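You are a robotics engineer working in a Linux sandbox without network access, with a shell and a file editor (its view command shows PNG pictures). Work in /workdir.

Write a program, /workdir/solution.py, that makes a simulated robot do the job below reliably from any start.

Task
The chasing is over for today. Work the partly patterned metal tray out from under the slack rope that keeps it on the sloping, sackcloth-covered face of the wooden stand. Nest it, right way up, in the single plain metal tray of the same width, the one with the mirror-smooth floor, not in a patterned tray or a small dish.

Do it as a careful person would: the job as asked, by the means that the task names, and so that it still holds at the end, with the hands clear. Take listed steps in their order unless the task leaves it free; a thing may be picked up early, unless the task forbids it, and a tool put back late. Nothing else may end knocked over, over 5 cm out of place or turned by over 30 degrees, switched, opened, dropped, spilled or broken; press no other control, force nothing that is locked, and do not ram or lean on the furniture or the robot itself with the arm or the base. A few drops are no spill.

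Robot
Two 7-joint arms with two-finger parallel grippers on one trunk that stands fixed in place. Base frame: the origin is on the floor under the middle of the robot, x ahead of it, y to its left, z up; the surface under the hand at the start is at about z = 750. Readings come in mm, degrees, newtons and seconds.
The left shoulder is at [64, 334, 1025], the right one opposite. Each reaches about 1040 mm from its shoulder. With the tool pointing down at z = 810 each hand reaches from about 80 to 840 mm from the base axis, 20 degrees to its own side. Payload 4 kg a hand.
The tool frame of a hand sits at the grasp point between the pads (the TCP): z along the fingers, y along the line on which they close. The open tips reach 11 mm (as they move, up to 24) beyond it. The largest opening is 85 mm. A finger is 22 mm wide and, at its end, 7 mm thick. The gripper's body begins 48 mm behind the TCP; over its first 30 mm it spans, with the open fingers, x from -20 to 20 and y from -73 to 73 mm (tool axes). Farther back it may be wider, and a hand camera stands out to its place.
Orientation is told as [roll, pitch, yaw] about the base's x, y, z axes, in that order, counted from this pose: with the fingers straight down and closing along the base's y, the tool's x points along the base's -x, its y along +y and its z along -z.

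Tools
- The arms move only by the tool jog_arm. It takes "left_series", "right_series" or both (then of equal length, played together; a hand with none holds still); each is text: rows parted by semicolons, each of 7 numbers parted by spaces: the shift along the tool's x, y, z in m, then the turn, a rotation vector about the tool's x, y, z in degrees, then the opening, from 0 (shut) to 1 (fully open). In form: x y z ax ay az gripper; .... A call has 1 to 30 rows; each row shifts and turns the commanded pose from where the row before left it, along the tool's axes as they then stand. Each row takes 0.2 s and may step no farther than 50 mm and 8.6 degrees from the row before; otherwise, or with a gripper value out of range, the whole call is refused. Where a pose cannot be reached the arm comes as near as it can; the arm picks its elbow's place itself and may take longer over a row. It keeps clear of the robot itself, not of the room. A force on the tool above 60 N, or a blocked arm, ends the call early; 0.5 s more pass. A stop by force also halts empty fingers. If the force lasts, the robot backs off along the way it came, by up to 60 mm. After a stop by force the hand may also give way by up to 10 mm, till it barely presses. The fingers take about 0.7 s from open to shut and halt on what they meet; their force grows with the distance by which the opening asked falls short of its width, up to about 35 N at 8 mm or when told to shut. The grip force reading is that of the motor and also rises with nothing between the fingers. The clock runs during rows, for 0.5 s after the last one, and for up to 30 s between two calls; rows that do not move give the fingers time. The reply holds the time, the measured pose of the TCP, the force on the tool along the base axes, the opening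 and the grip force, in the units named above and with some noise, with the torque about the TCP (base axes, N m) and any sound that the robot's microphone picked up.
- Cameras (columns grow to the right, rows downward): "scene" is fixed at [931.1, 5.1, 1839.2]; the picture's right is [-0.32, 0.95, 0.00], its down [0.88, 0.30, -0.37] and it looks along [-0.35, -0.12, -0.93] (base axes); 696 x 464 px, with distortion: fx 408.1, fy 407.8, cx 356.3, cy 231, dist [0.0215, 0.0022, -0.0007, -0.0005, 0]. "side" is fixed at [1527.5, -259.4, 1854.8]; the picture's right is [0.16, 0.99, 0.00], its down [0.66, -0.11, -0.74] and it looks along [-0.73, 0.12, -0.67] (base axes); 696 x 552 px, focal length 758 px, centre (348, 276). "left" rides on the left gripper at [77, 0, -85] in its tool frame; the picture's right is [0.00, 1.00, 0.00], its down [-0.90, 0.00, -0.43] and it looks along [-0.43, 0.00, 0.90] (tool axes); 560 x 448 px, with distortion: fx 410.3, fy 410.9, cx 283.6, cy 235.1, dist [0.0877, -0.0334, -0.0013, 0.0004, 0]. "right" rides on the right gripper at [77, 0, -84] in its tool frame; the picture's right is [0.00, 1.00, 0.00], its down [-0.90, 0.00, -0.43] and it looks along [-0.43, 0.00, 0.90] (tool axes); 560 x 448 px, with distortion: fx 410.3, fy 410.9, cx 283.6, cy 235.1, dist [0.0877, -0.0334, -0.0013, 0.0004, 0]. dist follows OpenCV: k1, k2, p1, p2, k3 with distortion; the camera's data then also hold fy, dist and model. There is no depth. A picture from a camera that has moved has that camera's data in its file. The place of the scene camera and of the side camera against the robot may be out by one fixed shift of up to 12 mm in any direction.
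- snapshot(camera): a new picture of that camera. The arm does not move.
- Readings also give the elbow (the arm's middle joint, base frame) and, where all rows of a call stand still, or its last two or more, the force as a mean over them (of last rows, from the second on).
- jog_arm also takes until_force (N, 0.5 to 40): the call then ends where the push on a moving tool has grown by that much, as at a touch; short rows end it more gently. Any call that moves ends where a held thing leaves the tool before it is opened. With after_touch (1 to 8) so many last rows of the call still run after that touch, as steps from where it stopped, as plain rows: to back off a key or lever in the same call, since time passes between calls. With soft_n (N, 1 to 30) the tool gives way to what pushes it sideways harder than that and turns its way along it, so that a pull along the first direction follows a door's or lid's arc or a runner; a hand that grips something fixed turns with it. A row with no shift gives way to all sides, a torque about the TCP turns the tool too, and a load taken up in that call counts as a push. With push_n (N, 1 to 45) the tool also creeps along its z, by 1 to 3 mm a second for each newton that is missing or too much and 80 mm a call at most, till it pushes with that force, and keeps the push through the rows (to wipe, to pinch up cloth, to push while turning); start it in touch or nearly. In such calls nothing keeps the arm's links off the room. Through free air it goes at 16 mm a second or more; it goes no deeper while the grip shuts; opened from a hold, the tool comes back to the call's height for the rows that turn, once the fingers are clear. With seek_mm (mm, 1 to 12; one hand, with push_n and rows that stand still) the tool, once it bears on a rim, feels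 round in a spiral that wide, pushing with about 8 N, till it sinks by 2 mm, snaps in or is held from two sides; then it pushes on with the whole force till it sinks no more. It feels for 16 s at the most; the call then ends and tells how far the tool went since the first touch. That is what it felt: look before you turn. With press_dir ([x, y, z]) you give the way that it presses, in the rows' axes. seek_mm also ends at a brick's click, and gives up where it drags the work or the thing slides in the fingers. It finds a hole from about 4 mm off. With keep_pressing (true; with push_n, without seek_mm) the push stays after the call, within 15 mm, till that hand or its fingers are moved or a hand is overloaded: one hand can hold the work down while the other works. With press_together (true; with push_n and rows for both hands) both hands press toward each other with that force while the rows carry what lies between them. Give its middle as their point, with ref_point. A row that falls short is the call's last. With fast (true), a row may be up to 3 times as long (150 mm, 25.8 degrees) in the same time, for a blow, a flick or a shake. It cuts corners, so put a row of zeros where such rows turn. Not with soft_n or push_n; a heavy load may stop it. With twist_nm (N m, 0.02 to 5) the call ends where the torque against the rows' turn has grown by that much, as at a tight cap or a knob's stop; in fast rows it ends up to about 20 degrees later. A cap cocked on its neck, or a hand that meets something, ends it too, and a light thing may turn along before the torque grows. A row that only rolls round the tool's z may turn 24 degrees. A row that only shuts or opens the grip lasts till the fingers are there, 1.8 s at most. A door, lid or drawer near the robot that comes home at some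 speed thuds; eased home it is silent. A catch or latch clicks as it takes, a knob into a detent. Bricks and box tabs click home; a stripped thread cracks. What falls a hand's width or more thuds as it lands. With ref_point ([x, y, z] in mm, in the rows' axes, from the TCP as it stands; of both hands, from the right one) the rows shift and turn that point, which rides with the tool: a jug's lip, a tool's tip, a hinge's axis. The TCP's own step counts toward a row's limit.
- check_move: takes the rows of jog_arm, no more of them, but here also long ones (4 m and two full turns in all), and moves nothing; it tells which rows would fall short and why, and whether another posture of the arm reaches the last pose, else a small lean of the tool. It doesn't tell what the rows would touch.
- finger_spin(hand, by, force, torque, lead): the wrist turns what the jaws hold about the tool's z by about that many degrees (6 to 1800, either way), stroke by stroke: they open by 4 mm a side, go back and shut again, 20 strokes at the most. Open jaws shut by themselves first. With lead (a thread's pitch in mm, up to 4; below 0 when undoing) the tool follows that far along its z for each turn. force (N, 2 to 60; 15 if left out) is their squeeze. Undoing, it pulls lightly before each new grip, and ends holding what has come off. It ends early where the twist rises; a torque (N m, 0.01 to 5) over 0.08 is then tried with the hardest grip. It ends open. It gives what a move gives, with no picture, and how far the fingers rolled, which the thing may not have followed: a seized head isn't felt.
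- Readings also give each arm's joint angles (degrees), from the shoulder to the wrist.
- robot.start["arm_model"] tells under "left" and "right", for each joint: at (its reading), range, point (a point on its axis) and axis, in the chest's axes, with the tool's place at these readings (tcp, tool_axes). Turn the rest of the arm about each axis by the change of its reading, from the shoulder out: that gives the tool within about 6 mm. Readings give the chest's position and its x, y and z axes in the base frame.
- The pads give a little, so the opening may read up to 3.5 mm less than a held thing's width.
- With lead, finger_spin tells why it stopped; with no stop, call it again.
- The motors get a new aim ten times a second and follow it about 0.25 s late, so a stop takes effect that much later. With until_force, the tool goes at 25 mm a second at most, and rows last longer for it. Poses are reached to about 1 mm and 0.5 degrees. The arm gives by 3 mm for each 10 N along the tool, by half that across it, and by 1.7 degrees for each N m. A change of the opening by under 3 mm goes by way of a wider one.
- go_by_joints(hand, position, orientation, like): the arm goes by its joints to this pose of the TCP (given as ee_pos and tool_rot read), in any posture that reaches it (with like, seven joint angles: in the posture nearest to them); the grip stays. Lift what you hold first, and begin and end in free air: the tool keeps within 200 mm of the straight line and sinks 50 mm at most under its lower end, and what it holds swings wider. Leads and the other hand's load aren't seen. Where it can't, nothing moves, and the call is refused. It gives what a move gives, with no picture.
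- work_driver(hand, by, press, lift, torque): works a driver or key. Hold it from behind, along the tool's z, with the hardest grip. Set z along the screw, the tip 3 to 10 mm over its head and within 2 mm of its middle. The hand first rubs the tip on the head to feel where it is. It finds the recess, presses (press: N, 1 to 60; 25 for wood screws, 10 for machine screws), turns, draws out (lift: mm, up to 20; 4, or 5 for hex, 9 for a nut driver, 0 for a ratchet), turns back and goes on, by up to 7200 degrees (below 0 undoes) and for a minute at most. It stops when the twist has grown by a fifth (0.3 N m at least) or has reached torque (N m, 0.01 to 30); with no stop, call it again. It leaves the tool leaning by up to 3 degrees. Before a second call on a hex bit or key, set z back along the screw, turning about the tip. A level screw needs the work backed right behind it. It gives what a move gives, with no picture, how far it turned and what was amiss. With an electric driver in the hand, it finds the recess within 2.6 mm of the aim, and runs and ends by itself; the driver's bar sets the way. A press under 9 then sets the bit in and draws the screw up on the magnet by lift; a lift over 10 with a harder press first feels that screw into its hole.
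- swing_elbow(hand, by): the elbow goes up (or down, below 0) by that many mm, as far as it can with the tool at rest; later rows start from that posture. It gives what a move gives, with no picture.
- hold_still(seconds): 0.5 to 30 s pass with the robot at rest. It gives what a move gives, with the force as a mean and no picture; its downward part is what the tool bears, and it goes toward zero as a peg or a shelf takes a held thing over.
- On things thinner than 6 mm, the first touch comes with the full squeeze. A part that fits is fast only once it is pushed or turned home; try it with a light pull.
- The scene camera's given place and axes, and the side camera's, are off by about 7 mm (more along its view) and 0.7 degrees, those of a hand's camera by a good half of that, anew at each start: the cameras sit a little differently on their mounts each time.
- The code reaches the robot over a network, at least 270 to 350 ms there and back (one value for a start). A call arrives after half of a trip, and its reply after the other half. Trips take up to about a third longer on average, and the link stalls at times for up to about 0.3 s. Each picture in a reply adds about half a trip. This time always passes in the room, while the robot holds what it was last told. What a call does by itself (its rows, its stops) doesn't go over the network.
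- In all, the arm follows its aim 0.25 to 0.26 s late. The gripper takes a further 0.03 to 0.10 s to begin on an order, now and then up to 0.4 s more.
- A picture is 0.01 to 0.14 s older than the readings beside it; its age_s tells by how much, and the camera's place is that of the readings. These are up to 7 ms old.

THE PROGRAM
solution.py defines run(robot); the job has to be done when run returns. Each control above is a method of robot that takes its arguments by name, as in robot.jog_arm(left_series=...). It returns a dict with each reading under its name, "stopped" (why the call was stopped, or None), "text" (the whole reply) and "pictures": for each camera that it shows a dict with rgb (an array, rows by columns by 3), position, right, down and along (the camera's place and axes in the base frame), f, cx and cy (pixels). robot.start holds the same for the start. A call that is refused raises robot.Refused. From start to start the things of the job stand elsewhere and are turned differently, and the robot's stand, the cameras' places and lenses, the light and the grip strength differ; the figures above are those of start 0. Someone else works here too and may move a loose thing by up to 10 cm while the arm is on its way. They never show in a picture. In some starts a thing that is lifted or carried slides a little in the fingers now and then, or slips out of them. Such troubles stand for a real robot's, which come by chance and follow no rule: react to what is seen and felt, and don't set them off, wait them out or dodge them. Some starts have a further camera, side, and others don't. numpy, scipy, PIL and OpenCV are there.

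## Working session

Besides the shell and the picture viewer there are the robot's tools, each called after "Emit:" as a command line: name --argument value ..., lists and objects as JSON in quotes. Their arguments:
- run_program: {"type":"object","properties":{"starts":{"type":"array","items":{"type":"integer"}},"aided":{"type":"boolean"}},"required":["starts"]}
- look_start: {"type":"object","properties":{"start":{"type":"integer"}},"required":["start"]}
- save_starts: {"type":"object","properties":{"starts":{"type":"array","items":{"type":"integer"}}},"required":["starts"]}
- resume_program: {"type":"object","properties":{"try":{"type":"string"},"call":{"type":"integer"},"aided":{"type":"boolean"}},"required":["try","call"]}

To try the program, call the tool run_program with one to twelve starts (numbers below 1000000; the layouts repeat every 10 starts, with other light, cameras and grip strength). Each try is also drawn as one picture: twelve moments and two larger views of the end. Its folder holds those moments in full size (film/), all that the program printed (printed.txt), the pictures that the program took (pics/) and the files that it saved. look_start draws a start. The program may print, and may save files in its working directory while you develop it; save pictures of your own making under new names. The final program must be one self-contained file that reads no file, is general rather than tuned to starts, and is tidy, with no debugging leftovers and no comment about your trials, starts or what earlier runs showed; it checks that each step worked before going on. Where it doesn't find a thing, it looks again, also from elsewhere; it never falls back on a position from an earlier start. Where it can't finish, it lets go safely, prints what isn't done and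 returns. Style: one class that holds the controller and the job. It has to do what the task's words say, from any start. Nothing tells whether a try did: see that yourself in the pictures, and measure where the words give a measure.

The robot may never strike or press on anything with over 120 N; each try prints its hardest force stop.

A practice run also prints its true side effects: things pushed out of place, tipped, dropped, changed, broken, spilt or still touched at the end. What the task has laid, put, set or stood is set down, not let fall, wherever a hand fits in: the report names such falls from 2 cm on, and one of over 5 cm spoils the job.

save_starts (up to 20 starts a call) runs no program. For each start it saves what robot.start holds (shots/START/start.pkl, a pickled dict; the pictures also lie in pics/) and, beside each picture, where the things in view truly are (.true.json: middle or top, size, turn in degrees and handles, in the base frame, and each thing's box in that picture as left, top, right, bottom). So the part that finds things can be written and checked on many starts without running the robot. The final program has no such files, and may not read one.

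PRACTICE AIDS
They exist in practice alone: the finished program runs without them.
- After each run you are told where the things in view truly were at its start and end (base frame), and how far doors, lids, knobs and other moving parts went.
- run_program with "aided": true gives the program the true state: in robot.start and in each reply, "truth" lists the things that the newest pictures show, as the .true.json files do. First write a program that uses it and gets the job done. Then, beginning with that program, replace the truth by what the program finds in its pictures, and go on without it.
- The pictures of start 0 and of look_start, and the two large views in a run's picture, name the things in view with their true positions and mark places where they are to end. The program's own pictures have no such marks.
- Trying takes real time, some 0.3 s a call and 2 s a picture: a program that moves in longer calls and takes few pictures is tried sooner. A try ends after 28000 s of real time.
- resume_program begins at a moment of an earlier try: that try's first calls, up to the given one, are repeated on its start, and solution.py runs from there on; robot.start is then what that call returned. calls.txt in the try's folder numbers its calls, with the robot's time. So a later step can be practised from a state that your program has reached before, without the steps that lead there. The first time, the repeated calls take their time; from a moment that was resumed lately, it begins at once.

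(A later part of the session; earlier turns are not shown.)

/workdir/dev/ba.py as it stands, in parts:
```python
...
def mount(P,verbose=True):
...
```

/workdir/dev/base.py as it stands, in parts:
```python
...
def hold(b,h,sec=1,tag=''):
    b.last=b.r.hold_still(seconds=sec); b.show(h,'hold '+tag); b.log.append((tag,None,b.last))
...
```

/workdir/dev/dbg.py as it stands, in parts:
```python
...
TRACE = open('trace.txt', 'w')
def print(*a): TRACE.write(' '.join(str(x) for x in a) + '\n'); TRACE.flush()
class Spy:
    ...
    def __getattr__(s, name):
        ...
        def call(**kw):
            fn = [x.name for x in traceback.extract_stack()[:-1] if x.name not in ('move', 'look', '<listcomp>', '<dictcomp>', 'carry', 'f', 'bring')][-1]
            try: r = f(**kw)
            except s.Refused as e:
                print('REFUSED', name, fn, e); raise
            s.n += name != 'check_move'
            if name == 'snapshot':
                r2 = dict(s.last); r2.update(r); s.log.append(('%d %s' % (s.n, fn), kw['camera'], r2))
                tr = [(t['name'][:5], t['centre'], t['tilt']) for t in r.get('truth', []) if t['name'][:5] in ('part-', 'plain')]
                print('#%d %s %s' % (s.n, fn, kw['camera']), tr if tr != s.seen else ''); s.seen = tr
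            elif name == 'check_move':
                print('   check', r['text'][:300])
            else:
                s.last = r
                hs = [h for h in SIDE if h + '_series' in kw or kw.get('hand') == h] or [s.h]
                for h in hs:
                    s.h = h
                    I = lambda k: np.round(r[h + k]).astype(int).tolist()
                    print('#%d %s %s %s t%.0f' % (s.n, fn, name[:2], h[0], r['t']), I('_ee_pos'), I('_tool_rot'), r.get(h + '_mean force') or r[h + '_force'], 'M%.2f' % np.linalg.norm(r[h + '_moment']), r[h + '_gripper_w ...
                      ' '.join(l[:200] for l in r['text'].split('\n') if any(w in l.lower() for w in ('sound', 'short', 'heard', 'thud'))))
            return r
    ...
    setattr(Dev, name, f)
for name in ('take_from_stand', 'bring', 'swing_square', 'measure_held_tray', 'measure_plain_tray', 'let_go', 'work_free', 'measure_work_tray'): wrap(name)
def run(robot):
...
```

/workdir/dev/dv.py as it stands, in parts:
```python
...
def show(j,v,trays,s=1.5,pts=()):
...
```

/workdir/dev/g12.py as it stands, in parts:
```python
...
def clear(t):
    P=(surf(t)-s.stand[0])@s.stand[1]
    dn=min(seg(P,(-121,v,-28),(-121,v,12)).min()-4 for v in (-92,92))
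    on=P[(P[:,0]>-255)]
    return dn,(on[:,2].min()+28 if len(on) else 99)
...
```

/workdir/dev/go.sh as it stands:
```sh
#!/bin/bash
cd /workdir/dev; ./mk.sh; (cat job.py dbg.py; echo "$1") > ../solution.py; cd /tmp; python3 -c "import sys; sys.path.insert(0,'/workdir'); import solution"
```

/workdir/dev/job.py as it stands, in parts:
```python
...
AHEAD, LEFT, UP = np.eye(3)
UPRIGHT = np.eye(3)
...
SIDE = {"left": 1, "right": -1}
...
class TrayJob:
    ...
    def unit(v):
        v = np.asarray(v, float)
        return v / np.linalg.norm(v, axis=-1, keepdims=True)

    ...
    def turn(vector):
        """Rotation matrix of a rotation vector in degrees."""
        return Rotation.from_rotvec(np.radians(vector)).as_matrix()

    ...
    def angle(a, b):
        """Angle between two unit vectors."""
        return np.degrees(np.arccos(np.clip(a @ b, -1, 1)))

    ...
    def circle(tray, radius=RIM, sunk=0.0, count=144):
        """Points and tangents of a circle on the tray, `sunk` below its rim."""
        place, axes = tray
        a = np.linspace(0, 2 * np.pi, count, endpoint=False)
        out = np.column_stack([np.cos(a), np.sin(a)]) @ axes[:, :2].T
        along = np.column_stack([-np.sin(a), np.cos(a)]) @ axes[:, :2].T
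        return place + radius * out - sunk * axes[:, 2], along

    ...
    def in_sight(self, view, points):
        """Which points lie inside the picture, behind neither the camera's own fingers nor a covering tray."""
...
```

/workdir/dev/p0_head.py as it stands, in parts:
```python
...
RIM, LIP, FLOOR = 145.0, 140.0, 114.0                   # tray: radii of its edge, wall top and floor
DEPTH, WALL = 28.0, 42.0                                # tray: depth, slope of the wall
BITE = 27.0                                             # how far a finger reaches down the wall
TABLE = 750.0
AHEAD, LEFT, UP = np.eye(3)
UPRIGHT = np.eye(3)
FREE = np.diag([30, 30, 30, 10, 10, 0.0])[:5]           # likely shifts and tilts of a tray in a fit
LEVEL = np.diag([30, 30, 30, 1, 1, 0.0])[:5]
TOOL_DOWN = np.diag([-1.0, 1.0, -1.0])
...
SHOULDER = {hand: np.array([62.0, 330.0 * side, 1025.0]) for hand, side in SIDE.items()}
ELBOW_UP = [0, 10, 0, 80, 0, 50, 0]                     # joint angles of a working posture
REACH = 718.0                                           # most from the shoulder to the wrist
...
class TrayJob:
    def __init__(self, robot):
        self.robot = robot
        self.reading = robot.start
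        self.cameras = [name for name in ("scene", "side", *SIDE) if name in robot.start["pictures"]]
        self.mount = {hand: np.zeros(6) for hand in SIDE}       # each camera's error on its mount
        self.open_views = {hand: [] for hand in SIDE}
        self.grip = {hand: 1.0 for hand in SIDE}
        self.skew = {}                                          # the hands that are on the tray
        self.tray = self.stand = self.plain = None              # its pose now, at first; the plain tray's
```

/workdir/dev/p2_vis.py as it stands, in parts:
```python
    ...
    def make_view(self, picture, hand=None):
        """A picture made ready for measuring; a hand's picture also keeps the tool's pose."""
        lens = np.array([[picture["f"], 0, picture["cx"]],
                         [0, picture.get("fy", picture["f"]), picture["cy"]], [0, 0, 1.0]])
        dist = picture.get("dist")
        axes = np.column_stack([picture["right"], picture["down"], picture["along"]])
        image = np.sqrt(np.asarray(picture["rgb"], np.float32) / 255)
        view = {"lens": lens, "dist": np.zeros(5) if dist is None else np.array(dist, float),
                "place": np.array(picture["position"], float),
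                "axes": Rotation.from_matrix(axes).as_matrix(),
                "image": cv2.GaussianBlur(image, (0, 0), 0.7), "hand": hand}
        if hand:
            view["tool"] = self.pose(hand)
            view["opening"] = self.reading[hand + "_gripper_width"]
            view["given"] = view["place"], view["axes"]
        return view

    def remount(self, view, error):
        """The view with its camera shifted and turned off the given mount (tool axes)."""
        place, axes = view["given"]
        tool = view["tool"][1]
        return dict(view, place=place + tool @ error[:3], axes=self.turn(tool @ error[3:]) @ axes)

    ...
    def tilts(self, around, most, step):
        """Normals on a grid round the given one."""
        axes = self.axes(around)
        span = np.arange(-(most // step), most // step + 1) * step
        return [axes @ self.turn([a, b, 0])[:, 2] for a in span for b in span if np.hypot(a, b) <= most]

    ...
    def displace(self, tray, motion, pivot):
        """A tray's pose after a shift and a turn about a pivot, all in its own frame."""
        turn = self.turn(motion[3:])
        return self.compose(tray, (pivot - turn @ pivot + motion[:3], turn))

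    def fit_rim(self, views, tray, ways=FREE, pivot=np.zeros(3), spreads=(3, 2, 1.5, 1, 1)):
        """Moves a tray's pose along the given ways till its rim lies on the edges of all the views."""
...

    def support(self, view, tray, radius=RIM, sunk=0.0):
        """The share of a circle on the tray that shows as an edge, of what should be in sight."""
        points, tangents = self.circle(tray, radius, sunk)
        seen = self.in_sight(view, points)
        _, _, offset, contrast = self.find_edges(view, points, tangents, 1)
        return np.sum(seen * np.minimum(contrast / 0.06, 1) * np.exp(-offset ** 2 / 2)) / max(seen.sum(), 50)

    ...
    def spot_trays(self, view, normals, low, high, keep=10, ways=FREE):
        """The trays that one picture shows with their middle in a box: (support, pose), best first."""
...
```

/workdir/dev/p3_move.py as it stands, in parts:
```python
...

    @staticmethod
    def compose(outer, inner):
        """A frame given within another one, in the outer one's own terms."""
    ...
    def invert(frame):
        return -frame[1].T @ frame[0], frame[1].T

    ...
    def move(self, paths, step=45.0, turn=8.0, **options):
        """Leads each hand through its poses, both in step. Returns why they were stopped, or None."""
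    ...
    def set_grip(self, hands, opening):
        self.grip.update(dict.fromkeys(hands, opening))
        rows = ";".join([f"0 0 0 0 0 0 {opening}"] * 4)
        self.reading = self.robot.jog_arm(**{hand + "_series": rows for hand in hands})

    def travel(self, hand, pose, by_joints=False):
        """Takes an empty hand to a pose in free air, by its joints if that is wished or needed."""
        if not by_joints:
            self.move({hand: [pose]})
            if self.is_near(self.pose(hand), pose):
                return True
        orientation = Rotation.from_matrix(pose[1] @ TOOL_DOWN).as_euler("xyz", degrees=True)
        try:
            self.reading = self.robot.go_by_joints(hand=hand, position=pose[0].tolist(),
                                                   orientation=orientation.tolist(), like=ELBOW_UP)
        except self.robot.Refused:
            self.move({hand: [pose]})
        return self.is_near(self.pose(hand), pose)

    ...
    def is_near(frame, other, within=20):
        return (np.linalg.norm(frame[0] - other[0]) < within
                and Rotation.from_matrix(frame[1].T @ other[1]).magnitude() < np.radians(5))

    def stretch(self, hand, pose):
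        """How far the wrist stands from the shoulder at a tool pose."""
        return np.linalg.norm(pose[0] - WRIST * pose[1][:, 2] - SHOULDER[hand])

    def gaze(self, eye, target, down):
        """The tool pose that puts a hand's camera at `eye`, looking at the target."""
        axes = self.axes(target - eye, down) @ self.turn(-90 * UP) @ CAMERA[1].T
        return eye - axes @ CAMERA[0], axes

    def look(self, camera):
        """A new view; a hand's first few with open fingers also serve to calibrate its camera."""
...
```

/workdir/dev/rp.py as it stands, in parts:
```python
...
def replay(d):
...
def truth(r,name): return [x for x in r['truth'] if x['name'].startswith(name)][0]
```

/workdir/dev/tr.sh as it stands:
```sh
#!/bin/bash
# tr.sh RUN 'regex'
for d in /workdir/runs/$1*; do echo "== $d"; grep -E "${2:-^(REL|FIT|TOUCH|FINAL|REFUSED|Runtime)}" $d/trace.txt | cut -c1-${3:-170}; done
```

```bash
cd /workdir/dev; for s in 100 101 102 103 105 106 107 108 109; do echo "== $s"; grep -E "^(REL (held|swing|plain|let_go)|TOUCH|FINAL|FIT measure_(work|plain))" ../runs/015_start$s/trace.txt | sed -E 's/FIT measure_([a-z]+)_tray ([0-9.]+).*/fit \1 \2/; s/REL //; s/ +/ /g; s/, *\[np.*//; s/\[np.*//' | cut -c1-140 | awk '/^fit/{printf "%s; ",$0; next}{print}'; done
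```

```text
== 100
fit work 0.66; held_tr t76 [ 2.1 -0.1 -1.1] tilt 1/2 w3.7 g35 F[ 1 -2 -2] M0.38 w3.6 g34 F[-1 1 -1] M0.36 
swing_s t82 [ 7.1 -0.1 -1.2] tilt 4/2 w3.1 g34 F[ 0 4 -3] M0.49 w3.3 g33 F[ 0 -3 0] M0.99 
fit plain 0.84; plain_t t87 [11.7 0.3 -0.7] tilt 6/0 plain [-1. 1.5 -0.6] w2.6 g33 F[ 2 -5 -4] M0.59 w2.9 g33 F[-2 4 0] M0.59 
TOUCH [ 1. -2.1 23.8]
let_go t109 [ -2.1 3.1 -23. ] tilt 2/1 w85.6 g0 F[0 0 0] M0.02 w84.8 g0 F[ 0 0 -1] M0.01 
FINAL 0.7088057412910336 [-1.4 0.2 4.9] 0.428217673003845 
== 101
fit work 0.63; fit work 0.60; held_tr t92 [ 2. 2.1 -1.7] tilt 2/2 w4.0 g29 F[ 1 -3 0] M0.46 w4.4 g29 F[-2 2 -4] M0.64 
swing_s t98 [ 0.2 -0. 3.3] tilt 2/2 w3.6 g28 F[ 1 -4 1] M0.76 w2.8 g27 F[-3 4 -3] M0.17 
fit plain 0.88; plain_t t103 [ 0.2 -0.2 2.6] tilt 2/0 plain [-2.3 -1. -3.7] w4.0 g28 F[ 3 -10 0] M1.02 w2.8 g27 F[-3 10 -6] M0.30 
TOUCH [ 1.2 0.1 16.1]
let_go t126 [ -4.2 -0.2 -18.6] tilt 1/0 w84.8 g0 F[1 0 1] M0.02 w85.1 g0 F[0 0 0] M0.04 
FINAL 0.8025707953867429 [-2.7 0.7 4.5] 0.858385495530573 
== 102
fit work 0.71; held_tr t78 [1.5 2.2 0.3] tilt 0/1 w3.4 g20 F[ 2 3 -3] M0.14 w3.7 g21 F[ 0 -3 -1] M0.21 
swing_s t84 [5.5 0.2 0.2] tilt 3/1 w3.2 g20 F[ 0 6 -2] M0.30 w3.6 g20 F[ 0 -6 -1] M0.46 
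fit plain 0.80; plain_t t88 [6.8 0.9 1.4] tilt 3/0 plain [-3.1 3.4 -0.8] w3.2 g20 F[ 0 4 -3] M0.24 w3.6 g20 F[ 0 -6 -1] M0.31 
TOUCH [-0.2 -0.5 23.5]
let_go t110 [ -3. 1.5 -22.6] tilt 1/1 w85.0 g0 F[1 1 1] M0.04 w85.2 g0 F[ 0 0 -1] M0.06 
FINAL 0.7911189080239422 [-1.9 -0.2 4.1] 0.6959756205934483 
== 103
fit work 0.61; held_tr t78 [-0.1 -0.5 -1.3] tilt 0/0 w3.6 g25 F[ 0 5 -2] M0.26 w3.6 g26 F[ 0 -5 -1] M0.38 
swing_s t84 [ 5.9 -0.5 2.7] tilt 3/0 w2.7 g24 F[ 1 4 -1] M0.63 w3.5 g25 F[ 0 -4 -3] M0.27 
fit plain 0.81; plain_t t88 [ 8.4 -0.5 3. ] tilt 4/0 plain [-5.6 -1.9 -1.4] w2.7 g24 F[ 2 -2 0] M0.65 w3.1 g25 F[-1 3 -4] M0.04 
TOUCH [ 0. -0.6 17.9]
let_go t112 [ -4.9 -3.8 -18.1] tilt 2/1 w84.7 g0 F[ 0 -1 1] M0.04 w85.2 g0 F[0 0 1] M0.04 
FINAL 0.7407866209228042 [-1.4 -1.3 5.1] 0.5280387618701244 
== 105
fit work 0.63; held_tr t76 [-2.1 -2.6 4.3] tilt 2/1 w3.8 g34 F[ 2 1 -2] M0.34 w3.2 g34 F[-1 -3 -2] M0.45 
swing_s t82 [-3.1 -2.6 5.3] tilt 7/1 w4.2 g34 F[ 1 -5 -1] M0.94 w2.8 g34 F[ 0 6 -2] M0.86 
fit plain 0.70; plain_t t87 [-0.4 -0.6 3.7] tilt 3/1 plain [-3.5 -5.1 3.8] w3.3 g34 F[ 1 -10 -3] M0.66 w2.2 g33 F[-1 10 -2] M0.50 
TOUCH [ 0.9 -0.7 23.7]
let_go t108 [ -6. -5.4 -18.3] tilt 1/3 w85.0 g0 F[0 0 0] M0.04 w84.8 g0 F[0 0 0] M0.04 
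FINAL 0.7895669390794483 [-0.7 0.4 6.8] 0.517350558099155 
== 106
fit work 0.76; held_tr t74 [-1.3 -1.9 2. ] tilt 1/1 w3.3 g42 F[ 1 4 -1] M0.35 w3.7 g41 F[ 0 -4 -3] M0.20 
swing_s t80 [-0.3 -1.9 -1. ] tilt 2/1 w3.3 g40 F[3 4 1] M1.16 w2.9 g40 F[-2 -3 -5] M0.11 
fit plain 0.84; plain_t t85 [ 1.3 -1.7 -1.4] tilt 2/0 plain [ 3.6 -1.5 3.6] w3.3 g41 F[ 4 -1 2] M1.25 w2.9 g41 F[-3 0 -7] M0.22 
TOUCH [-0.8 0.1 27.7]
let_go t106 [ 2.6 -4.7 -22.5] tilt 1/2 w84.8 g0 F[0 1 0] M0.02 w85.5 g0 F[0 0 0] M0.04 
FINAL 0.6948225372422692 [0.9 0.7 6.3] 1.2160221857021158 
== 107
fit work 0.76; held_tr t73 [ 0.6 -0.7 -0.1] tilt 1/1 w3.7 g22 F[ 0 2 -3] M0.15 w4.0 g22 F[ 0 -1 -2] M0.30 
swing_s t79 [ 4.6 -1.7 0.8] tilt 2/1 w3.5 g21 F[ 0 4 -3] M0.36 w3.6 g21 F[ 0 -4 -1] M0.66 
fit plain 0.89; plain_t t83 [ 4.8 -1.7 1.7] tilt 3/0 plain [-0.7 1.1 0.2] w3.5 g21 F[ 1 5 -2] M0.36 w3.0 g21 F[ 0 -4 -2] M0.39 
TOUCH [-0.1 -0.6 20.5]
let_go t105 [ -0.7 0.3 -19.4] tilt 2/2 w85.1 g0 F[-1 0 0] M0.06 w85.1 g0 F[0 0 0] M0.04 
FINAL 0.7747324437604668 [ 0.5 -0.3 4.9] 0.5739444305024185 
== 108
fit work 0.74; held_tr t78 [-0. -1.8 -0.4] tilt 0/0 w3.6 g40 F[ 0 -2 -2] M0.27 w3.7 g39 F[ 0 2 -1] M0.32 
swing_s t85 [4. 1.2 1.6] tilt 1/0 w3.1 g39 F[-2 -2 -4] M0.47 w3.2 g38 F[0 2 1] M0.91 
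fit plain 0.79; plain_t t90 [ 8.8 -0.5 -0.3] tilt 4/0 plain [-1.4 -0.6 0.6] w3.1 g39 F[ 0 -2 0] M0.86 w2.9 g38 F[ 0 3 -4] M0.49 
TOUCH [-0.8 0.7 25.2]
let_go t112 [ -2. -6.5 -23.2] tilt 2/2 w84.6 g0 F[ 0 -1 0] M0.02 w85.0 g0 F[1 0 0] M0.02 
FINAL 0.6976854535732416 [ 0.2 -0.5 5.1] 1.1170708086157077 
== 109
fit work 0.72; held_tr t77 [-0.5 -3.9 -0.5] tilt 1/1 w3.9 g18 F[ 1 -1 -1] M0.37 w3.4 g18 F[-2 2 -3] M0.21 
swing_s t83 [-0.5 -2.9 0.5] tilt 3/1 w3.7 g18 F[1 2 0] M0.41 w3.0 g17 F[-1 -3 -4] M0.07 
fit plain 0.78; plain_t t88 [ 0.8 -2.7 0.9] tilt 1/0 plain [ 1.4 -1.6 1. ] w3.7 g17 F[ 1 3 -2] M0.52 w3.0 g17 F[-1 -3 -4] M0.16 
TOUCH [ 0.1 0.9 22.5]
let_go t111 [ 0.7 -3. -20.2] tilt 1/3 w85.1 g0 F[0 0 0] M0.02 w85.5 g0 F[0 0 1] M0.04 
FINAL 0.720570167276982 [0.9 0.6 4.6] 0.5605267416211969 
```

```bash
cd /workdir/runs; for d in 007_start16 007_start4 010_start18 010_start23; do echo "== $d"; grep -B4 -A1 -m1 "left the tool" $d/trace.txt | sed -E 's/\[-?[0-9]+, -?[0-9]+, -?[0-9]+, -?[0-9]+, [-0-9, ]+\]//' | cut -c1-190; done
```

```text
== 007_start16
#21 set_grip jo r t46 [882, -94, 1051] [-35, 18, 142] [0.88, -1.3, 0.13] M0.26 3.4 24.9   
#22 do_job jo r t52 [924, -93, 1058] [-43, 27, 140] [-0.09, 0.04, -4.19] M0.52 3.8 25.1   
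#23 do_job jo r t56 [939, -81, 1142] [-50, 34, 138] [0.37, 0.52, -3.08] M0.26 5.0 25.8   
#24 do_job right [('part-', [962.0, 43.0, 1044.0], 32), ('plain', [444.0, -185.0, 768.0], 1)]
#25 do_job jo r t60 [870, -158, 1237] [-43, 47, 144] [0.6, 0.0, -0.8] M0.02 0.0 22.1  stopped in row 11 (right hand): the held thing left the tool; the commanded pose is now th 
#26 do_job right [('part-', [1296.0, -48.0, 769.0], 2), ('plain', [444.0, -185.0, 768.0], 1)]
== 007_start4
#25 do_job left [('part-', [979.0, 243.0, 1087.0], 5), ('plain', [436.0, 47.0, 768.0], 1)]
#26 do_job jo l t66 [851, 286, 1256] [37, 49, -150] [1.11, 0.96, -4.97] M0.55 7.4 31.1   
#27 do_job left [('part-', [912.0, 198.0, 1143.0], 49), ('plain', [436.0, 47.0, 768.0], 1)]
#28 do_job scene 
#29 do_job jo l t72 [552, 170, 1360] [22, 54, -175] [-0.6, 0.1, 0.8] M0.05 0.1 25.2  stopped in row 19 (left hand): the held thing left the tool; the commanded pose is now the heard: thud
#30 measure_plain_tray right [('part-', [1152.0, 382.0, 836.0], 38), ('plain', [436.0, 47.0, 768.0], 1)]
== 010_start18
#22 do_job jo r t49 [861, -164, 1363] [4, 69, -177] [0.6, -0.1, -2.9] M0.36 2.4 25.1   
#23 do_job jo r t54 [453, -211, 1111] [12, 55, -131] [-0.9, 0.3, -3.8] M0.04 2.7 25.9   
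#24 do_job left [('part-', [452.0, -191.0, 950.0], 77), ('plain', [460.0, -188.0, 768.0], 2)]
HOLD 0.59 [ 451.  -187.4  955.5] 73.7 moved [  0.9  20.  -67.8] PLAIN 0.80 87 [1.3 0.1 0. ]
#25 do_job jo r t57 [472, -224, 1090] [-26, 52, -161] [-0.8, 0.4, -0.8] M0.03 0.0 21.9  stopped in row 8 (right hand): the held thing left the tool; the commanded pose is now the 
LOST t: 56.9
== 010_start23
#19 take jo r t41 [884, -198, 1051] [-34, 16, 143] [2.0, -0.4, 0.4] M0.03 16.3 0.1  stopped in row 15 (right hand): the force on the tool changed by as much as was asked; the 
OFFSET 2.7227604280775144 4.167575330257959
#20 take jo r t43 [884, -192, 1051] [-34, 16, 143] [-0.3, -1.5, 0.9] M0.01 16.5 0.5   
#21 set_grip jo r t45 [884, -195, 1050] [-34, 16, 143] [-0.6, -2.59, -0.11] M0.09 3.9 27.4   
#22 do_job jo r t50 [880, -165, 1347] [-2, 70, 179] [0.5, 1.1, 0.6] M0.01 0.1 25.4  stopped in row 21 (right hand): the held thing left the tool; the commanded pose is now th heard: thud
LOST t: 49.8
```

```bash
cd /workdir/dev; cat rp.py; cat dv.py | head -40; cat > z5.py <<'E'
from rp import *
J,V,L=replay('/workdir/runs/015_start100')
print([k for k in V][-10:] if isinstance(V,dict) else len(V))
E
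python3 z5.py
```

```text
from common import *
from job import *
import time,sys,glob,re
from dv import show
np.set_printoptions(precision=1,suppress=True,linewidth=220)
def replay(d):
    L=pickle.load(open(d+'/log.pkl','rb'))
    class Rb: start=L[0][2]
    J=TrayJob(Rb); V=[]
    for t,c,r in L[1:]:
        J.reading=r
        if c in SIDE:
            v=J.make_view(r['pictures'][c],c)
            if v['opening']>83 and len(J.open_views[c])<4:
                J.open_views[c].append(v); J.calibrate(J.open_views[c])
            V.append((t,c,J.remount(v,J.mount[c]),r))
        else: V.append((t,c,J.make_view(r['pictures'][c]),r))
    return J,V,L
def truth(r,name): return [x for x in r['truth'] if x['name'].startswith(name)][0]
from common import *
import job, time
from base import rpy2R
np.set_printoptions(precision=2,suppress=True,linewidth=200)
class J(job.TrayJob):
    def __init__(s,reading): s.reading=reading; s.mount={h:np.zeros(6) for h in job.SIDE}
    def pose(s,h): return np.array(s.reading[h+'_ee_pos']),rpy2R(s.reading[h+'_tool_rot'])
def show(j,v,trays,s=1.5,pts=()):
    im=cv2.resize((255*np.clip(v['image'],0,1)**1.5).astype(np.uint8),None,fx=s,fy=s,interpolation=cv2.INTER_CUBIC)
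    cols=[(0,255,0),(0,255,255),(255,0,255),(255,255,0),(0,128,255),(255,0,0)]
    cs=[]
    for k,t in enumerate(trays):
        X=j.circle(t,count=72)[0]; cs.append((X[j.in_sight(v,X)],k)); X=j.circle(t,job.FLOOR,job.DEPTH,36)[0]; cs.append((X[j.in_sight(v,X)],k))
    cs+=[(p,3) for p in pts]
    for X,k in cs:
        for u,w in j.project(v,X): cv2.circle(im,(int(round((u+.5)*s-.5)),int(round((w+.5)*s-.5))),1,cols[k%6],-1)
    return im
NT=np.array([.486,.123,.865]);NT/=np.linalg.norm(NT)
20
```

```bash
cd /workdir/dev; cat > z5.py <<'E'
from rp import *
J,V,L=replay('/workdir/runs/015_start100')
vs=[v for v in V if 'nest' in v[0] and v[1] in SIDE]
P=truth(vs[0][3],'plain')['centre']; P=np.array(P)+14*UP
tray=(P+170*UP,UPRIGHT)
for h in (40,55,70,85,100,120,140,170,200,250,300,400):
    o=[]
    for t,c,v,r in vs:
        v=dict(v,cover=tray); o.append(J.in_sight(v,J.circle((tray[0]-h*UP,UPRIGHT))[0]).sum())
    print(h,o)
ims=[show(J,dict(v,cover=tray),[(P,UPRIGHT),(tray[0]-70*UP,UPRIGHT)],1.1) for t,c,v,r in vs]
cv2.imwrite('/workdir/view/a.png',np.hstack(ims)[...,::-1])
E
python3 z5.py
```

```text
40 [np.int64(17), np.int64(16), np.int64(38), np.int64(39)]
55 [np.int64(19), np.int64(19), np.int64(40), np.int64(43)]
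70 [np.int64(21), np.int64(21), np.int64(43), np.int64(45)]
85 [np.int64(24), np.int64(23), np.int64(46), np.int64(48)]
100 [np.int64(27), np.int64(26), np.int64(48), np.int64(50)]
120 [np.int64(31), np.int64(30), np.int64(51), np.int64(55)]
140 [np.int64(38), np.int64(35), np.int64(55), np.int64(58)]
170 [np.int64(37), np.int64(48), np.int64(62), np.int64(68)]
200 [np.int64(38), np.int64(48), np.int64(74), np.int64(81)]
250 [np.int64(81), np.int64(83), np.int64(109), np.int64(113)]
300 [np.int64(77), np.int64(80), np.int64(110), np.int64(114)]
400 [np.int64(71), np.int64(75), np.int64(91), np.int64(118)]
```

View /workdir/view/a.png

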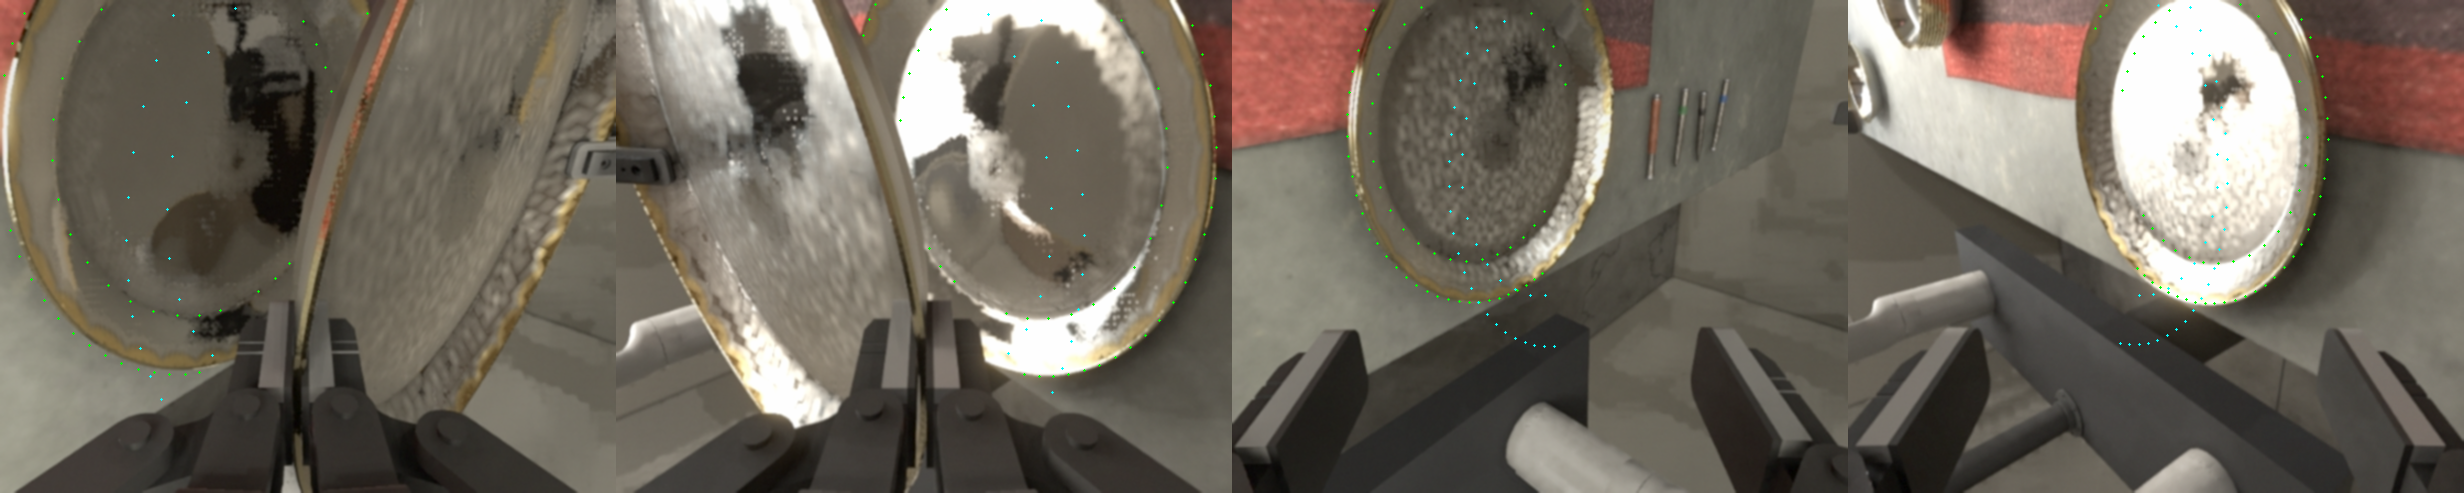

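```bash
cd /workdir/dev; cat > p4_job.py <<'E'

    # ------------------------------------------------------------------ looking for the trays

    def stand_ready(self):
        """Draws the hands back to where they hide nothing, and points them down."""
        for hand, side in SIDE.items():
            place = np.array([380.0, 340.0 * side, 1250.0])
            if not self.is_near(self.pose(hand), (place, TOOL_DOWN)):
                self.move({hand: [(place, self.pose(hand)[1])]})
                self.travel(hand, (place, TOOL_DOWN))

    def search_views(self, spots):
        """Sets of views to search: of all cameras with the hands drawn back, then from above each spot."""
        self.stand_ready()
        yield [self.look(camera) for camera in self.cameras]
        for spot in spots:
            hand = "left" if spot[1] > 0 else "right"
            eye = np.array([min(spot[0] - 100, 520), 0.8 * spot[1], 1400.0])
            self.stand_ready()
            self.travel(hand, self.gaze(eye, np.array(spot, float), SHOULDER[hand] - eye))
            yield [self.look(hand), self.look("scene")]

    def find_plain_tray(self):
        """The pose of the tray on the table whose floor is smooth."""
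        level = TABLE + DEPTH + 4
        for views in self.search_views([(x, y, level) for x in (450, 750) for y in (-350, 350)]):
            found = [(self.roughness(view, tray), tray) for view in views
                     for support, tray in self.spot_trays(view, [UP], [250, -800, level - 18],
                                                          [950, 800, level + 25], 6, LEVEL) if support > 0.68]
            roughness, tray = min(found, key=lambda item: item[0], default=(np.inf, None))
            if roughness < SMOOTH:
                return tray
        raise RuntimeError("the plain tray was not found")

    def work_tray_guesses(self):
        """Trays on the stand's sloping face and, once it has left that, patterned ones by the plain tray."""
        sloping = [n for n in self.tilts(self.turn(30 * LEFT)[:, 2], 32, 8) if 17 < self.angle(n, UP) < 43]
        for views in self.search_views([(850, y, 1020) for y in (-200, 200)]):
            for view in views:
                found = self.spot_trays(view, sloping, [600, -550, 900], [1050, 550, 1150])[:1]
                if self.trail:
                    near = self.spot_trays(view, self.tilts(UP, 16, 8), self.plain[0] - [150, 300, 15],
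                                           self.plain[0] + [150, 300, 45])
                    found += [item for item in near if SMOOTH < self.roughness(view, item[1]) < np.inf][:1]
                yield from (tray for support, tray in found if support > 0.7)

    def find_work_tray(self):
        if not any(self.measure_work_tray(guess) for guess in self.work_tray_guesses()):
            raise RuntimeError("the part-patterned tray was not found")

    def best_fit(self, views, guesses, ways=FREE, pivot=np.zeros(3), least=50):
        """Fits each guess to all the views together; gives the best one's mean support and its pose."""
        trays = [self.fit_rim(views, guess, ways, pivot, (6, 4, 3, 2, 1.5, 1, 1)) for guess in guesses]
        found = [(np.mean([self.support(view, tray, least) for view in views]), tray) for tray in trays]
        support, (place, axes) = max(found, key=lambda item: item[0])
        return support, (place, self.axes(axes[:, 2]))

    def guesses_near(self, views, tray, normals, span, ways=FREE):
        """A tray's supposed pose, and the clearest tray that each view shows near it."""
        return [tray] + [found for view in views for _, found in
                         self.spot_trays(view, normals, tray[0] - span, tray[0] + span, 5, ways)[:1]]

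    def measure_work_tray(self, guess, eyes=((-200, 160, 380), (-90, 270, 250))):
        """Measures the tray near a guessed pose, each free hand looking from these offsets. Tells if it is there."""
        views = [self.look(hand) for hand in SIDE if hand in self.holders or not eyes]
        for hand in self.free_hands():
            for offset in eyes:
                eye = guess[0] + np.multiply(offset, [1, SIDE[hand], 1])
                eye[0] = max(eye[0], 400)
                self.travel(hand, self.gaze(eye, guess[0], SHOULDER[hand] - eye))
                views.append(self.look(hand))
        views = [self.remount(view, self.mount[view["hand"]]) for view in views]
        support, tray = self.best_fit(views, self.guesses_near(views, guess, self.tilts(guess[1][:, 2], 8, 4), 120))
        if support > 0.42:
            self.tray = tray
        return support > 0.42

    def measure_held_tray(self):
        """Corrects the pose of the tray that both hands hold for what it has slid between the pads."""
        views = [self.look(hand) for hand in SIDE]
        pivot = LIP / np.tan(np.radians(WALL)) * UP
        guesses = [self.displace(self.tray, np.array([0, 0, 0, roll, pitch, 0]), pivot)
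                   for roll in (-4, 0, 4) for pitch in (-8, -4, 0, 4, 8)]
        support, tray = self.best_fit(views, guesses, np.diag([3, 1, 2, 4, 4, 0.0])[:5], pivot)
        if support > 0.55:
            self.tray = tray

    def measure_plain_tray(self):
        """Finds the plain tray anew, looking past the held one. Tells whether it was seen."""
        for cameras in (SIDE, self.cameras):
            views = [dict(self.look(camera), cover=self.tray) for camera in cameras]
            guesses = self.guesses_near(views, self.plain, [UP], np.array([150, 150, 15]), LEVEL)
            views = [view for view in views if self.in_sight(view, self.circle(self.plain)[0]).sum() > 50]
            if views:
                support, plain = self.best_fit(views, guesses, LEVEL)
                if support > 0.55:
                    self.plain = plain
                    return True
        return False

    def plain_tray_stayed(self):
        """Whether the arcs of the plain tray that show beside the held one lie where they were measured."""
        views = [dict(self.look(hand), cover=self.tray) for hand in SIDE]
        support, plain = self.best_fit(views, [self.plain], LEVEL, least=20)
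        return support > 0.55 and self.is_near(plain, self.plain, 14)

    def is_nested(self):
        offset = self.tray[0] - self.plain[0]
        return (np.hypot(*offset[:2]) < 16 and abs(offset[2]) < 13
                and self.angle(self.tray[1][:, 2], self.plain[1][:, 2]) < 3)

    # ------------------------------------------------------------------ holding

    def free_hands(self):
        return [hand for hand in SIDE if hand not in self.holders]

    def width(self, hand):
        return self.reading[hand + "_gripper_width"]

    def wall(self, hand):
        """Where a hand holds the tray or is to hold it: the way out, the way down the wall, the wall's normal."""
        out = SIDE[hand] * LEFT
        if hand in self.holders:
            place, axes = self.compose(self.invert(self.tray), self.pose(hand))
            out = self.unit((place + 7 * axes[:, 2]) * [1, 1, 0])
        cos, sin = np.cos(np.radians(WALL)), np.sin(np.radians(WALL))
        return out, -cos * out - sin * UP, cos * UP - sin * out

    def pinch(self, hand, skew, offset=0.0):
        """The tool's pose for a hold on the tray's wall, the fingers skewed forward along it."""
        out, down, _ = self.wall(hand)
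        along = SIDE[hand] * np.cross(out, UP)
        cos, sin = np.cos(np.radians(skew)), np.sin(np.radians(skew))
        z, x = cos * down + sin * along, cos * along - sin * down
        tip = LIP * out + (BITE - 11 * sin) * down + 14 * sin * along
        return self.compose(self.tray, (tip - 24 * z + offset, np.column_stack([x, np.cross(z, x), z])))

    def least_skew(self, hand, start, offset=0.0):
        """The least skew, from `start` on, with which a hand reaches its hold."""
        return next((skew for skew in range(start, 76)
                     if self.stretch(hand, self.pinch(hand, skew, offset)) < REACH), 76)

    def slip_over(self, hand, skew, deepest):
        """Slips a hand's fingers over the wall, till the lower one meets the ground or they are deep enough."""
        _, down, normal = self.wall(hand)
        above, before, near = (self.pinch(hand, self.least_skew(hand, skew, offset), offset) for offset in
                               (-31 * down + 25 * UP, -31 * down - normal, -15 * down - normal))
        self.grip[hand] = 0.2
        self.move({hand: [above]})
        if not self.is_near(self.pose(hand), above):
            raise RuntimeError("the tray is out of reach")
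        if not self.move({hand: [before, near]}, 4, 2, until_force=5):
            self.move({hand: [self.pinch(hand, skew, depth * down) for depth in (-5, deepest)]}, 2, 1, until_force=3)
            depth = (self.pose(hand)[0] - self.pinch(hand, skew)[0]) @ self.tray[1] @ down
            if -5 < depth < 10:
                self.move({hand: [self.pinch(hand, skew, depth * down + normal)]}, 2)
                self.holders.append(hand)
                return
        self.move({hand: [before, above]}, 10)
        raise RuntimeError("the fingers did not get over the tray's wall")

    def take(self, skews, deepest):
        """Pinches the wall with these hands, at these skews."""
        for hand, skew in skews.items():
            self.slip_over(hand, skew, deepest)
        self.set_grip(skews, 0.0)
        self.check_hold()

    def check_hold(self):
        if not all(1.0 < self.width(hand) < 9 for hand in self.holders):
            raise RuntimeError("a hand has no hold of the tray")

    def carry(self, path, step=40.0, turn=5.0, **options):
        """Leads the held tray through its poses. Returns why it was stopped, or None."""
        holds = {hand: self.compose(self.invert(self.tray), self.pose(hand)) for hand in self.holders}
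        paths = {hand: [self.compose(pose, hold) for pose in path] for hand, hold in holds.items()}
        stopped = self.move(paths, step, turn, **options)
        places, axes = zip(*(self.compose(self.pose(hand), self.invert(hold)) for hand, hold in holds.items()))
        self.tray = np.mean(places, axis=0), Rotation.from_matrix(axes).mean().as_matrix()
        return stopped

    def bring(self, path, step=40.0, turn=5.0):
        """Carries the tray through its poses, and makes sure that it got there, held and caught on nothing."""
        self.trail += [self.tray, *path[:-1]]
        for _ in range(3):
            self.carry(path, step, turn)
            self.check_hold()
            pull = sum(np.array(self.reading[hand + "_force"]) for hand in self.holders) + WEIGHT * UP
            if np.linalg.norm(pull) > 11:
                raise RuntimeError("the tray is caught on something")
            if self.is_near(self.tray, path[-1], 8):
                return
            path = path[-1:]
        raise RuntimeError("the tray could not be carried on")

    def swing_square(self):
        """Swings both hands round their holds till they face each other across the tray."""
        self.measure_held_tray()
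        poses = {hand: [self.pinch(hand, 0, self.wall(hand)[1])] for hand in SIDE}
        if all(self.move(poses, 5, 5) for _ in range(3)):
            raise RuntimeError("the hands could not be swung round")
        self.check_hold()

    def let_go(self):
        """Eases the grips, slides the fingers out along the wall, so that the tray settles, and stands clear."""
        hands = list(self.holders)
        outward = {hand: -self.tray[1] @ self.wall(hand)[1] for hand in hands}
        self.set_grip(hands, 0.12)
        self.holders = []
        for out, up, step in ((38, 0, 4), (70, 130, 45)):
            self.move({hand: [(self.pose(hand)[0] + out * outward[hand] + up * UP, self.pose(hand)[1])]
                       for hand in hands}, step)

    # ------------------------------------------------------------------ the job

    def over_board(self, pitch, slide, gap, roll=0.0, shift=0.0):
        """The tray's pose with its foot raised, its top slid down the board and its floor just over it."""
        turned = np.zeros(3), self.turn(-pitch * LEFT) @ self.turn(-roll * AHEAD)
        top = self.circle(turned)[0][:, 0].min()
        lowest = self.circle(turned, FLOOR, DEPTH)[0][:, 2].min()
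        return self.compose(self.stand, (np.array([slide - RIM - top, shift, gap - DEPTH - lowest]), turned[1]))

    def work_free(self):
        """Raises the tray's foot over the blocks that bear it, and slides its top out from under the rope."""
        self.stand = self.tray
        skews = {hand: self.least_skew(hand, 45) for hand in SIDE}
        self.take({hand: skew for hand, skew in skews.items() if skew <= max(60, min(skews.values()))}, 11)
        self.bring([self.over_board(*step) for step in ((5, 0, 1), (11, 0, 2), (14, 18, 3), (16, 46, 4))], 8, 3)

    def add_hand(self, hand):
        """Rests the freed tray on the board, nearer to the hand that could not reach it, which then takes hold."""
        rest = self.over_board(16, 46, 0, 12 * SIDE[hand], 45 * SIDE[hand])
        for _ in range(3):
            self.bring([rest], 10, 3)
            if self.measure_work_tray(self.tray) and np.linalg.norm(self.tray[0] - rest[0]) < 20:
                self.take({hand: self.least_skew(hand, 57)}, 3)
                return
        raise RuntimeError("the tray did not come to rest within the second hand's reach")

    def lift_off(self):
        """Lifts the tray clear of the rope's nails, and brings it back over the stand's ridge."""
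        x, y, z = self.stand[0]
        middle = np.clip(y, -110, 110)
        self.bring([(self.tray[0] + [12, 0, 92], self.turn(-4 * LEFT))], 25)
        self.bring([(np.array([x - 30, middle, z + 165]), UPRIGHT)])
        self.bring([(np.array([x - 310, (middle + self.plain[0][1]) / 2, z + 175]), UPRIGHT)])

    def way_over_plain(self, height):
        """The tray's way to a height over the plain one, keeping off the stand."""
        x, y, z = self.plain[0]
        x = min(x, self.stand[0][0] - 400)
        return [(np.array([x, y, level]), UPRIGHT) for level in (max(self.tray[0][2], z + height), z + height)]

    def aim_at_plain(self):
        """Brings the tray low over the plain one, which may have been moved meanwhile."""
        for height in (300, 400, 350, 400):
            before = self.plain
            self.bring(self.way_over_plain(height))
            if self.measure_plain_tray():
                self.bring([(self.plain[0] + 170 * UP, UPRIGHT), (self.plain[0] + 100 * UP, self.plain[1])])
                if self.plain_tray_stayed() or (height > 300 and self.is_near(self.plain, before, 10)):
                    return
        raise RuntimeError("the plain tray was not found again")

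    def nest(self):
        """Lowers the tray till the lower fingers touch the plain one's rim, and lets it settle into it."""
        self.aim_at_plain()
        place, axes = self.plain
        self.bring([(place + 45 * UP, axes)], 30)
        for _ in range(3):
            self.carry([(place + 2 * UP, axes)], 3, until_force=4)
            if self.tray[0][2] < place[2] + 33:
                self.carry([(self.tray[0] + 4 * UP, self.tray[1])], 3)
                self.let_go()
                return
        raise RuntimeError("the tray did not go down into the plain one")

    def put_down(self):
        """Sets a held tray back on the stand or, if it is past that, down where it was to go, and lets go."""
        if any(self.width(hand) > 1 for hand in self.holders):
            if self.tray[0][0] > self.stand[0][0] - 200:
                path = self.trail[::-1]
            else:
                path = [*self.way_over_plain(170), (self.plain[0] + 170 * UP, UPRIGHT), self.plain]
            for pose in path:
                self.carry([pose], 5, 2, until_force=6)
        if self.holders:
            self.let_go()

    def attempt(self):
        """Goes through the job once, from wherever the tray lies. Tells whether it ends nested."""
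        self.plain = self.plain or self.find_plain_tray()
        self.find_work_tray()
        if self.is_nested():
            return True
        self.trail = []
        if self.tray[0][2] > TABLE + 150:
            self.work_free()
            for hand in self.free_hands():
                self.add_hand(hand)
            self.lift_off()
            self.swing_square()
        elif max(self.least_skew(hand, 0) for hand in SIDE) == 0 and self.tray[0][0] < self.stand[0][0] - 370:
            self.take(dict.fromkeys(SIDE, 0), 3)
            self.bring([(self.tray[0] + 80 * UP, UPRIGHT)], 15)
        else:
            raise RuntimeError("the tray lies where the hands have no room")
        self.nest()
        self.set_grip(SIDE, 1.0)
        return self.measure_work_tray((self.plain[0] + 5 * UP, self.plain[1]), eyes=()) and self.is_nested()

    def do_job(self):
        for _ in range(4):
            try:
                if self.attempt():
                    print("Done: the tray is nested in the plain one.")
                    return
                trouble = "the tray does not lie nested"
            except (RuntimeError, self.robot.Refused) as error:
                trouble = error
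                self.put_down()
            print(f"Trouble: {trouble}.")
        self.stand_ready()
        print(f"Not done: the tray is not nested in the plain one ({trouble}).")
E
python3 - <<'E'
s=open('p0_head.py').read()
s=s.replace('''        self.skew = {}                                          # the hands that are on the tray
''','''        self.holders = []                                       # the hands that are on the tray
        self.trail = []                                         # the poses that it was carried through
''')
s=s.replace('''TABLE = 750.0
''','''WEIGHT = 4.0                                            # tray: its weight in newtons
SMOOTH = 1.5                                            # the most roughness of a plain floor, seen from afar
TABLE = 750.0
''')
open('p0_head.py','w').write(s)
s=open('p2_vis.py').read()
s=s.replace('''    def support(self, view, tray, radius=RIM, sunk=0.0):
        """The share of a circle on the tray that shows as an edge, of what should be in sight."""
        points, tangents = self.circle(tray, radius, sunk)''','''    def support(self, view, tray, least=50):
        """The share of the rim's points in sight, counted as `least` at least, that show as an edge."""
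        points, tangents = self.circle(tray)''').replace("max(seen.sum(), 50)","max(seen.sum(), least)")
s=s.replace('view["opening"] = self.reading[hand + "_gripper_width"]','view["opening"] = self.width(hand)')
open('p2_vis.py','w').write(s)
s=open('p3_move.py').read()
old=s[s.index("    def travel("):s.index("    @staticmethod\n    def is_near")]
new='''    def travel(self, hand, pose):
        """Takes an empty hand to a pose in free air: straight, or by its joints if it must turn far or falls short."""
        if not self.is_near(self.pose(hand), pose) and self.angle(pose[1][:, 0], self.pose(hand)[1][:, 0]) < 90:
            self.move({hand: [pose]})
        if self.is_near(self.pose(hand), pose):
            return
        orientation = Rotation.from_matrix(pose[1] @ TOOL_DOWN).as_euler("xyz", degrees=True)
        try:
            self.reading = self.robot.go_by_joints(hand=hand, position=pose[0].tolist(),
                                                   orientation=orientation.tolist(), like=ELBOW_UP)
        except self.robot.Refused:
            self.move({hand: [pose]})

'''
s=s.replace(old,new)
s=s.replace('''    @staticmethod
    def compose(''','''    def width(self, hand):
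        return self.reading[hand + "_gripper_width"]

    @staticmethod
    def compose(''')
open('p3_move.py','w').write(s)
s=open('p4_job.py').read()
s=s.replace('''    def width(self, hand):
        return self.reading[hand + "_gripper_width"]

''','')
s=s.replace('''            if not self.is_near(self.pose(hand), (place, TOOL_DOWN)):
''','''            if not self.is_near(self.pose(hand), (place, TOOL_DOWN)):
                self.grip[hand] = 1.0
''')
open('p4_job.py','w').write(s)
d=open('dbg.py').read()
d=d.replace("('take_from_stand', 'bring', 'swing_square', 'measure_held_tray', 'measure_plain_tray', 'let_go', 'work_free', 'measure_work_tray')","('take', 'bring', 'swing_square', 'measure_held_tray', 'measure_plain_tray', 'let_go', 'measure_work_tray')")
d=d.replace("'carry', 'f', 'bring')","'carry', 'f', 'bring', '<genexpr>')")
d=d.replace("def print(*a): TRACE.write","import builtins\ndef print(*a):\n    if str(a[0])[:4] in ('Trou', 'Not '): builtins.print(*a)\n    TRACE.write")
open('dbg.py','w').write(d)
E
sed -i 's/REFUSED|Runtime/REFUSED|Runtime|Trouble|Done|Not done/' tr.sh; ./go.sh ""
```

```text
(no output)
```

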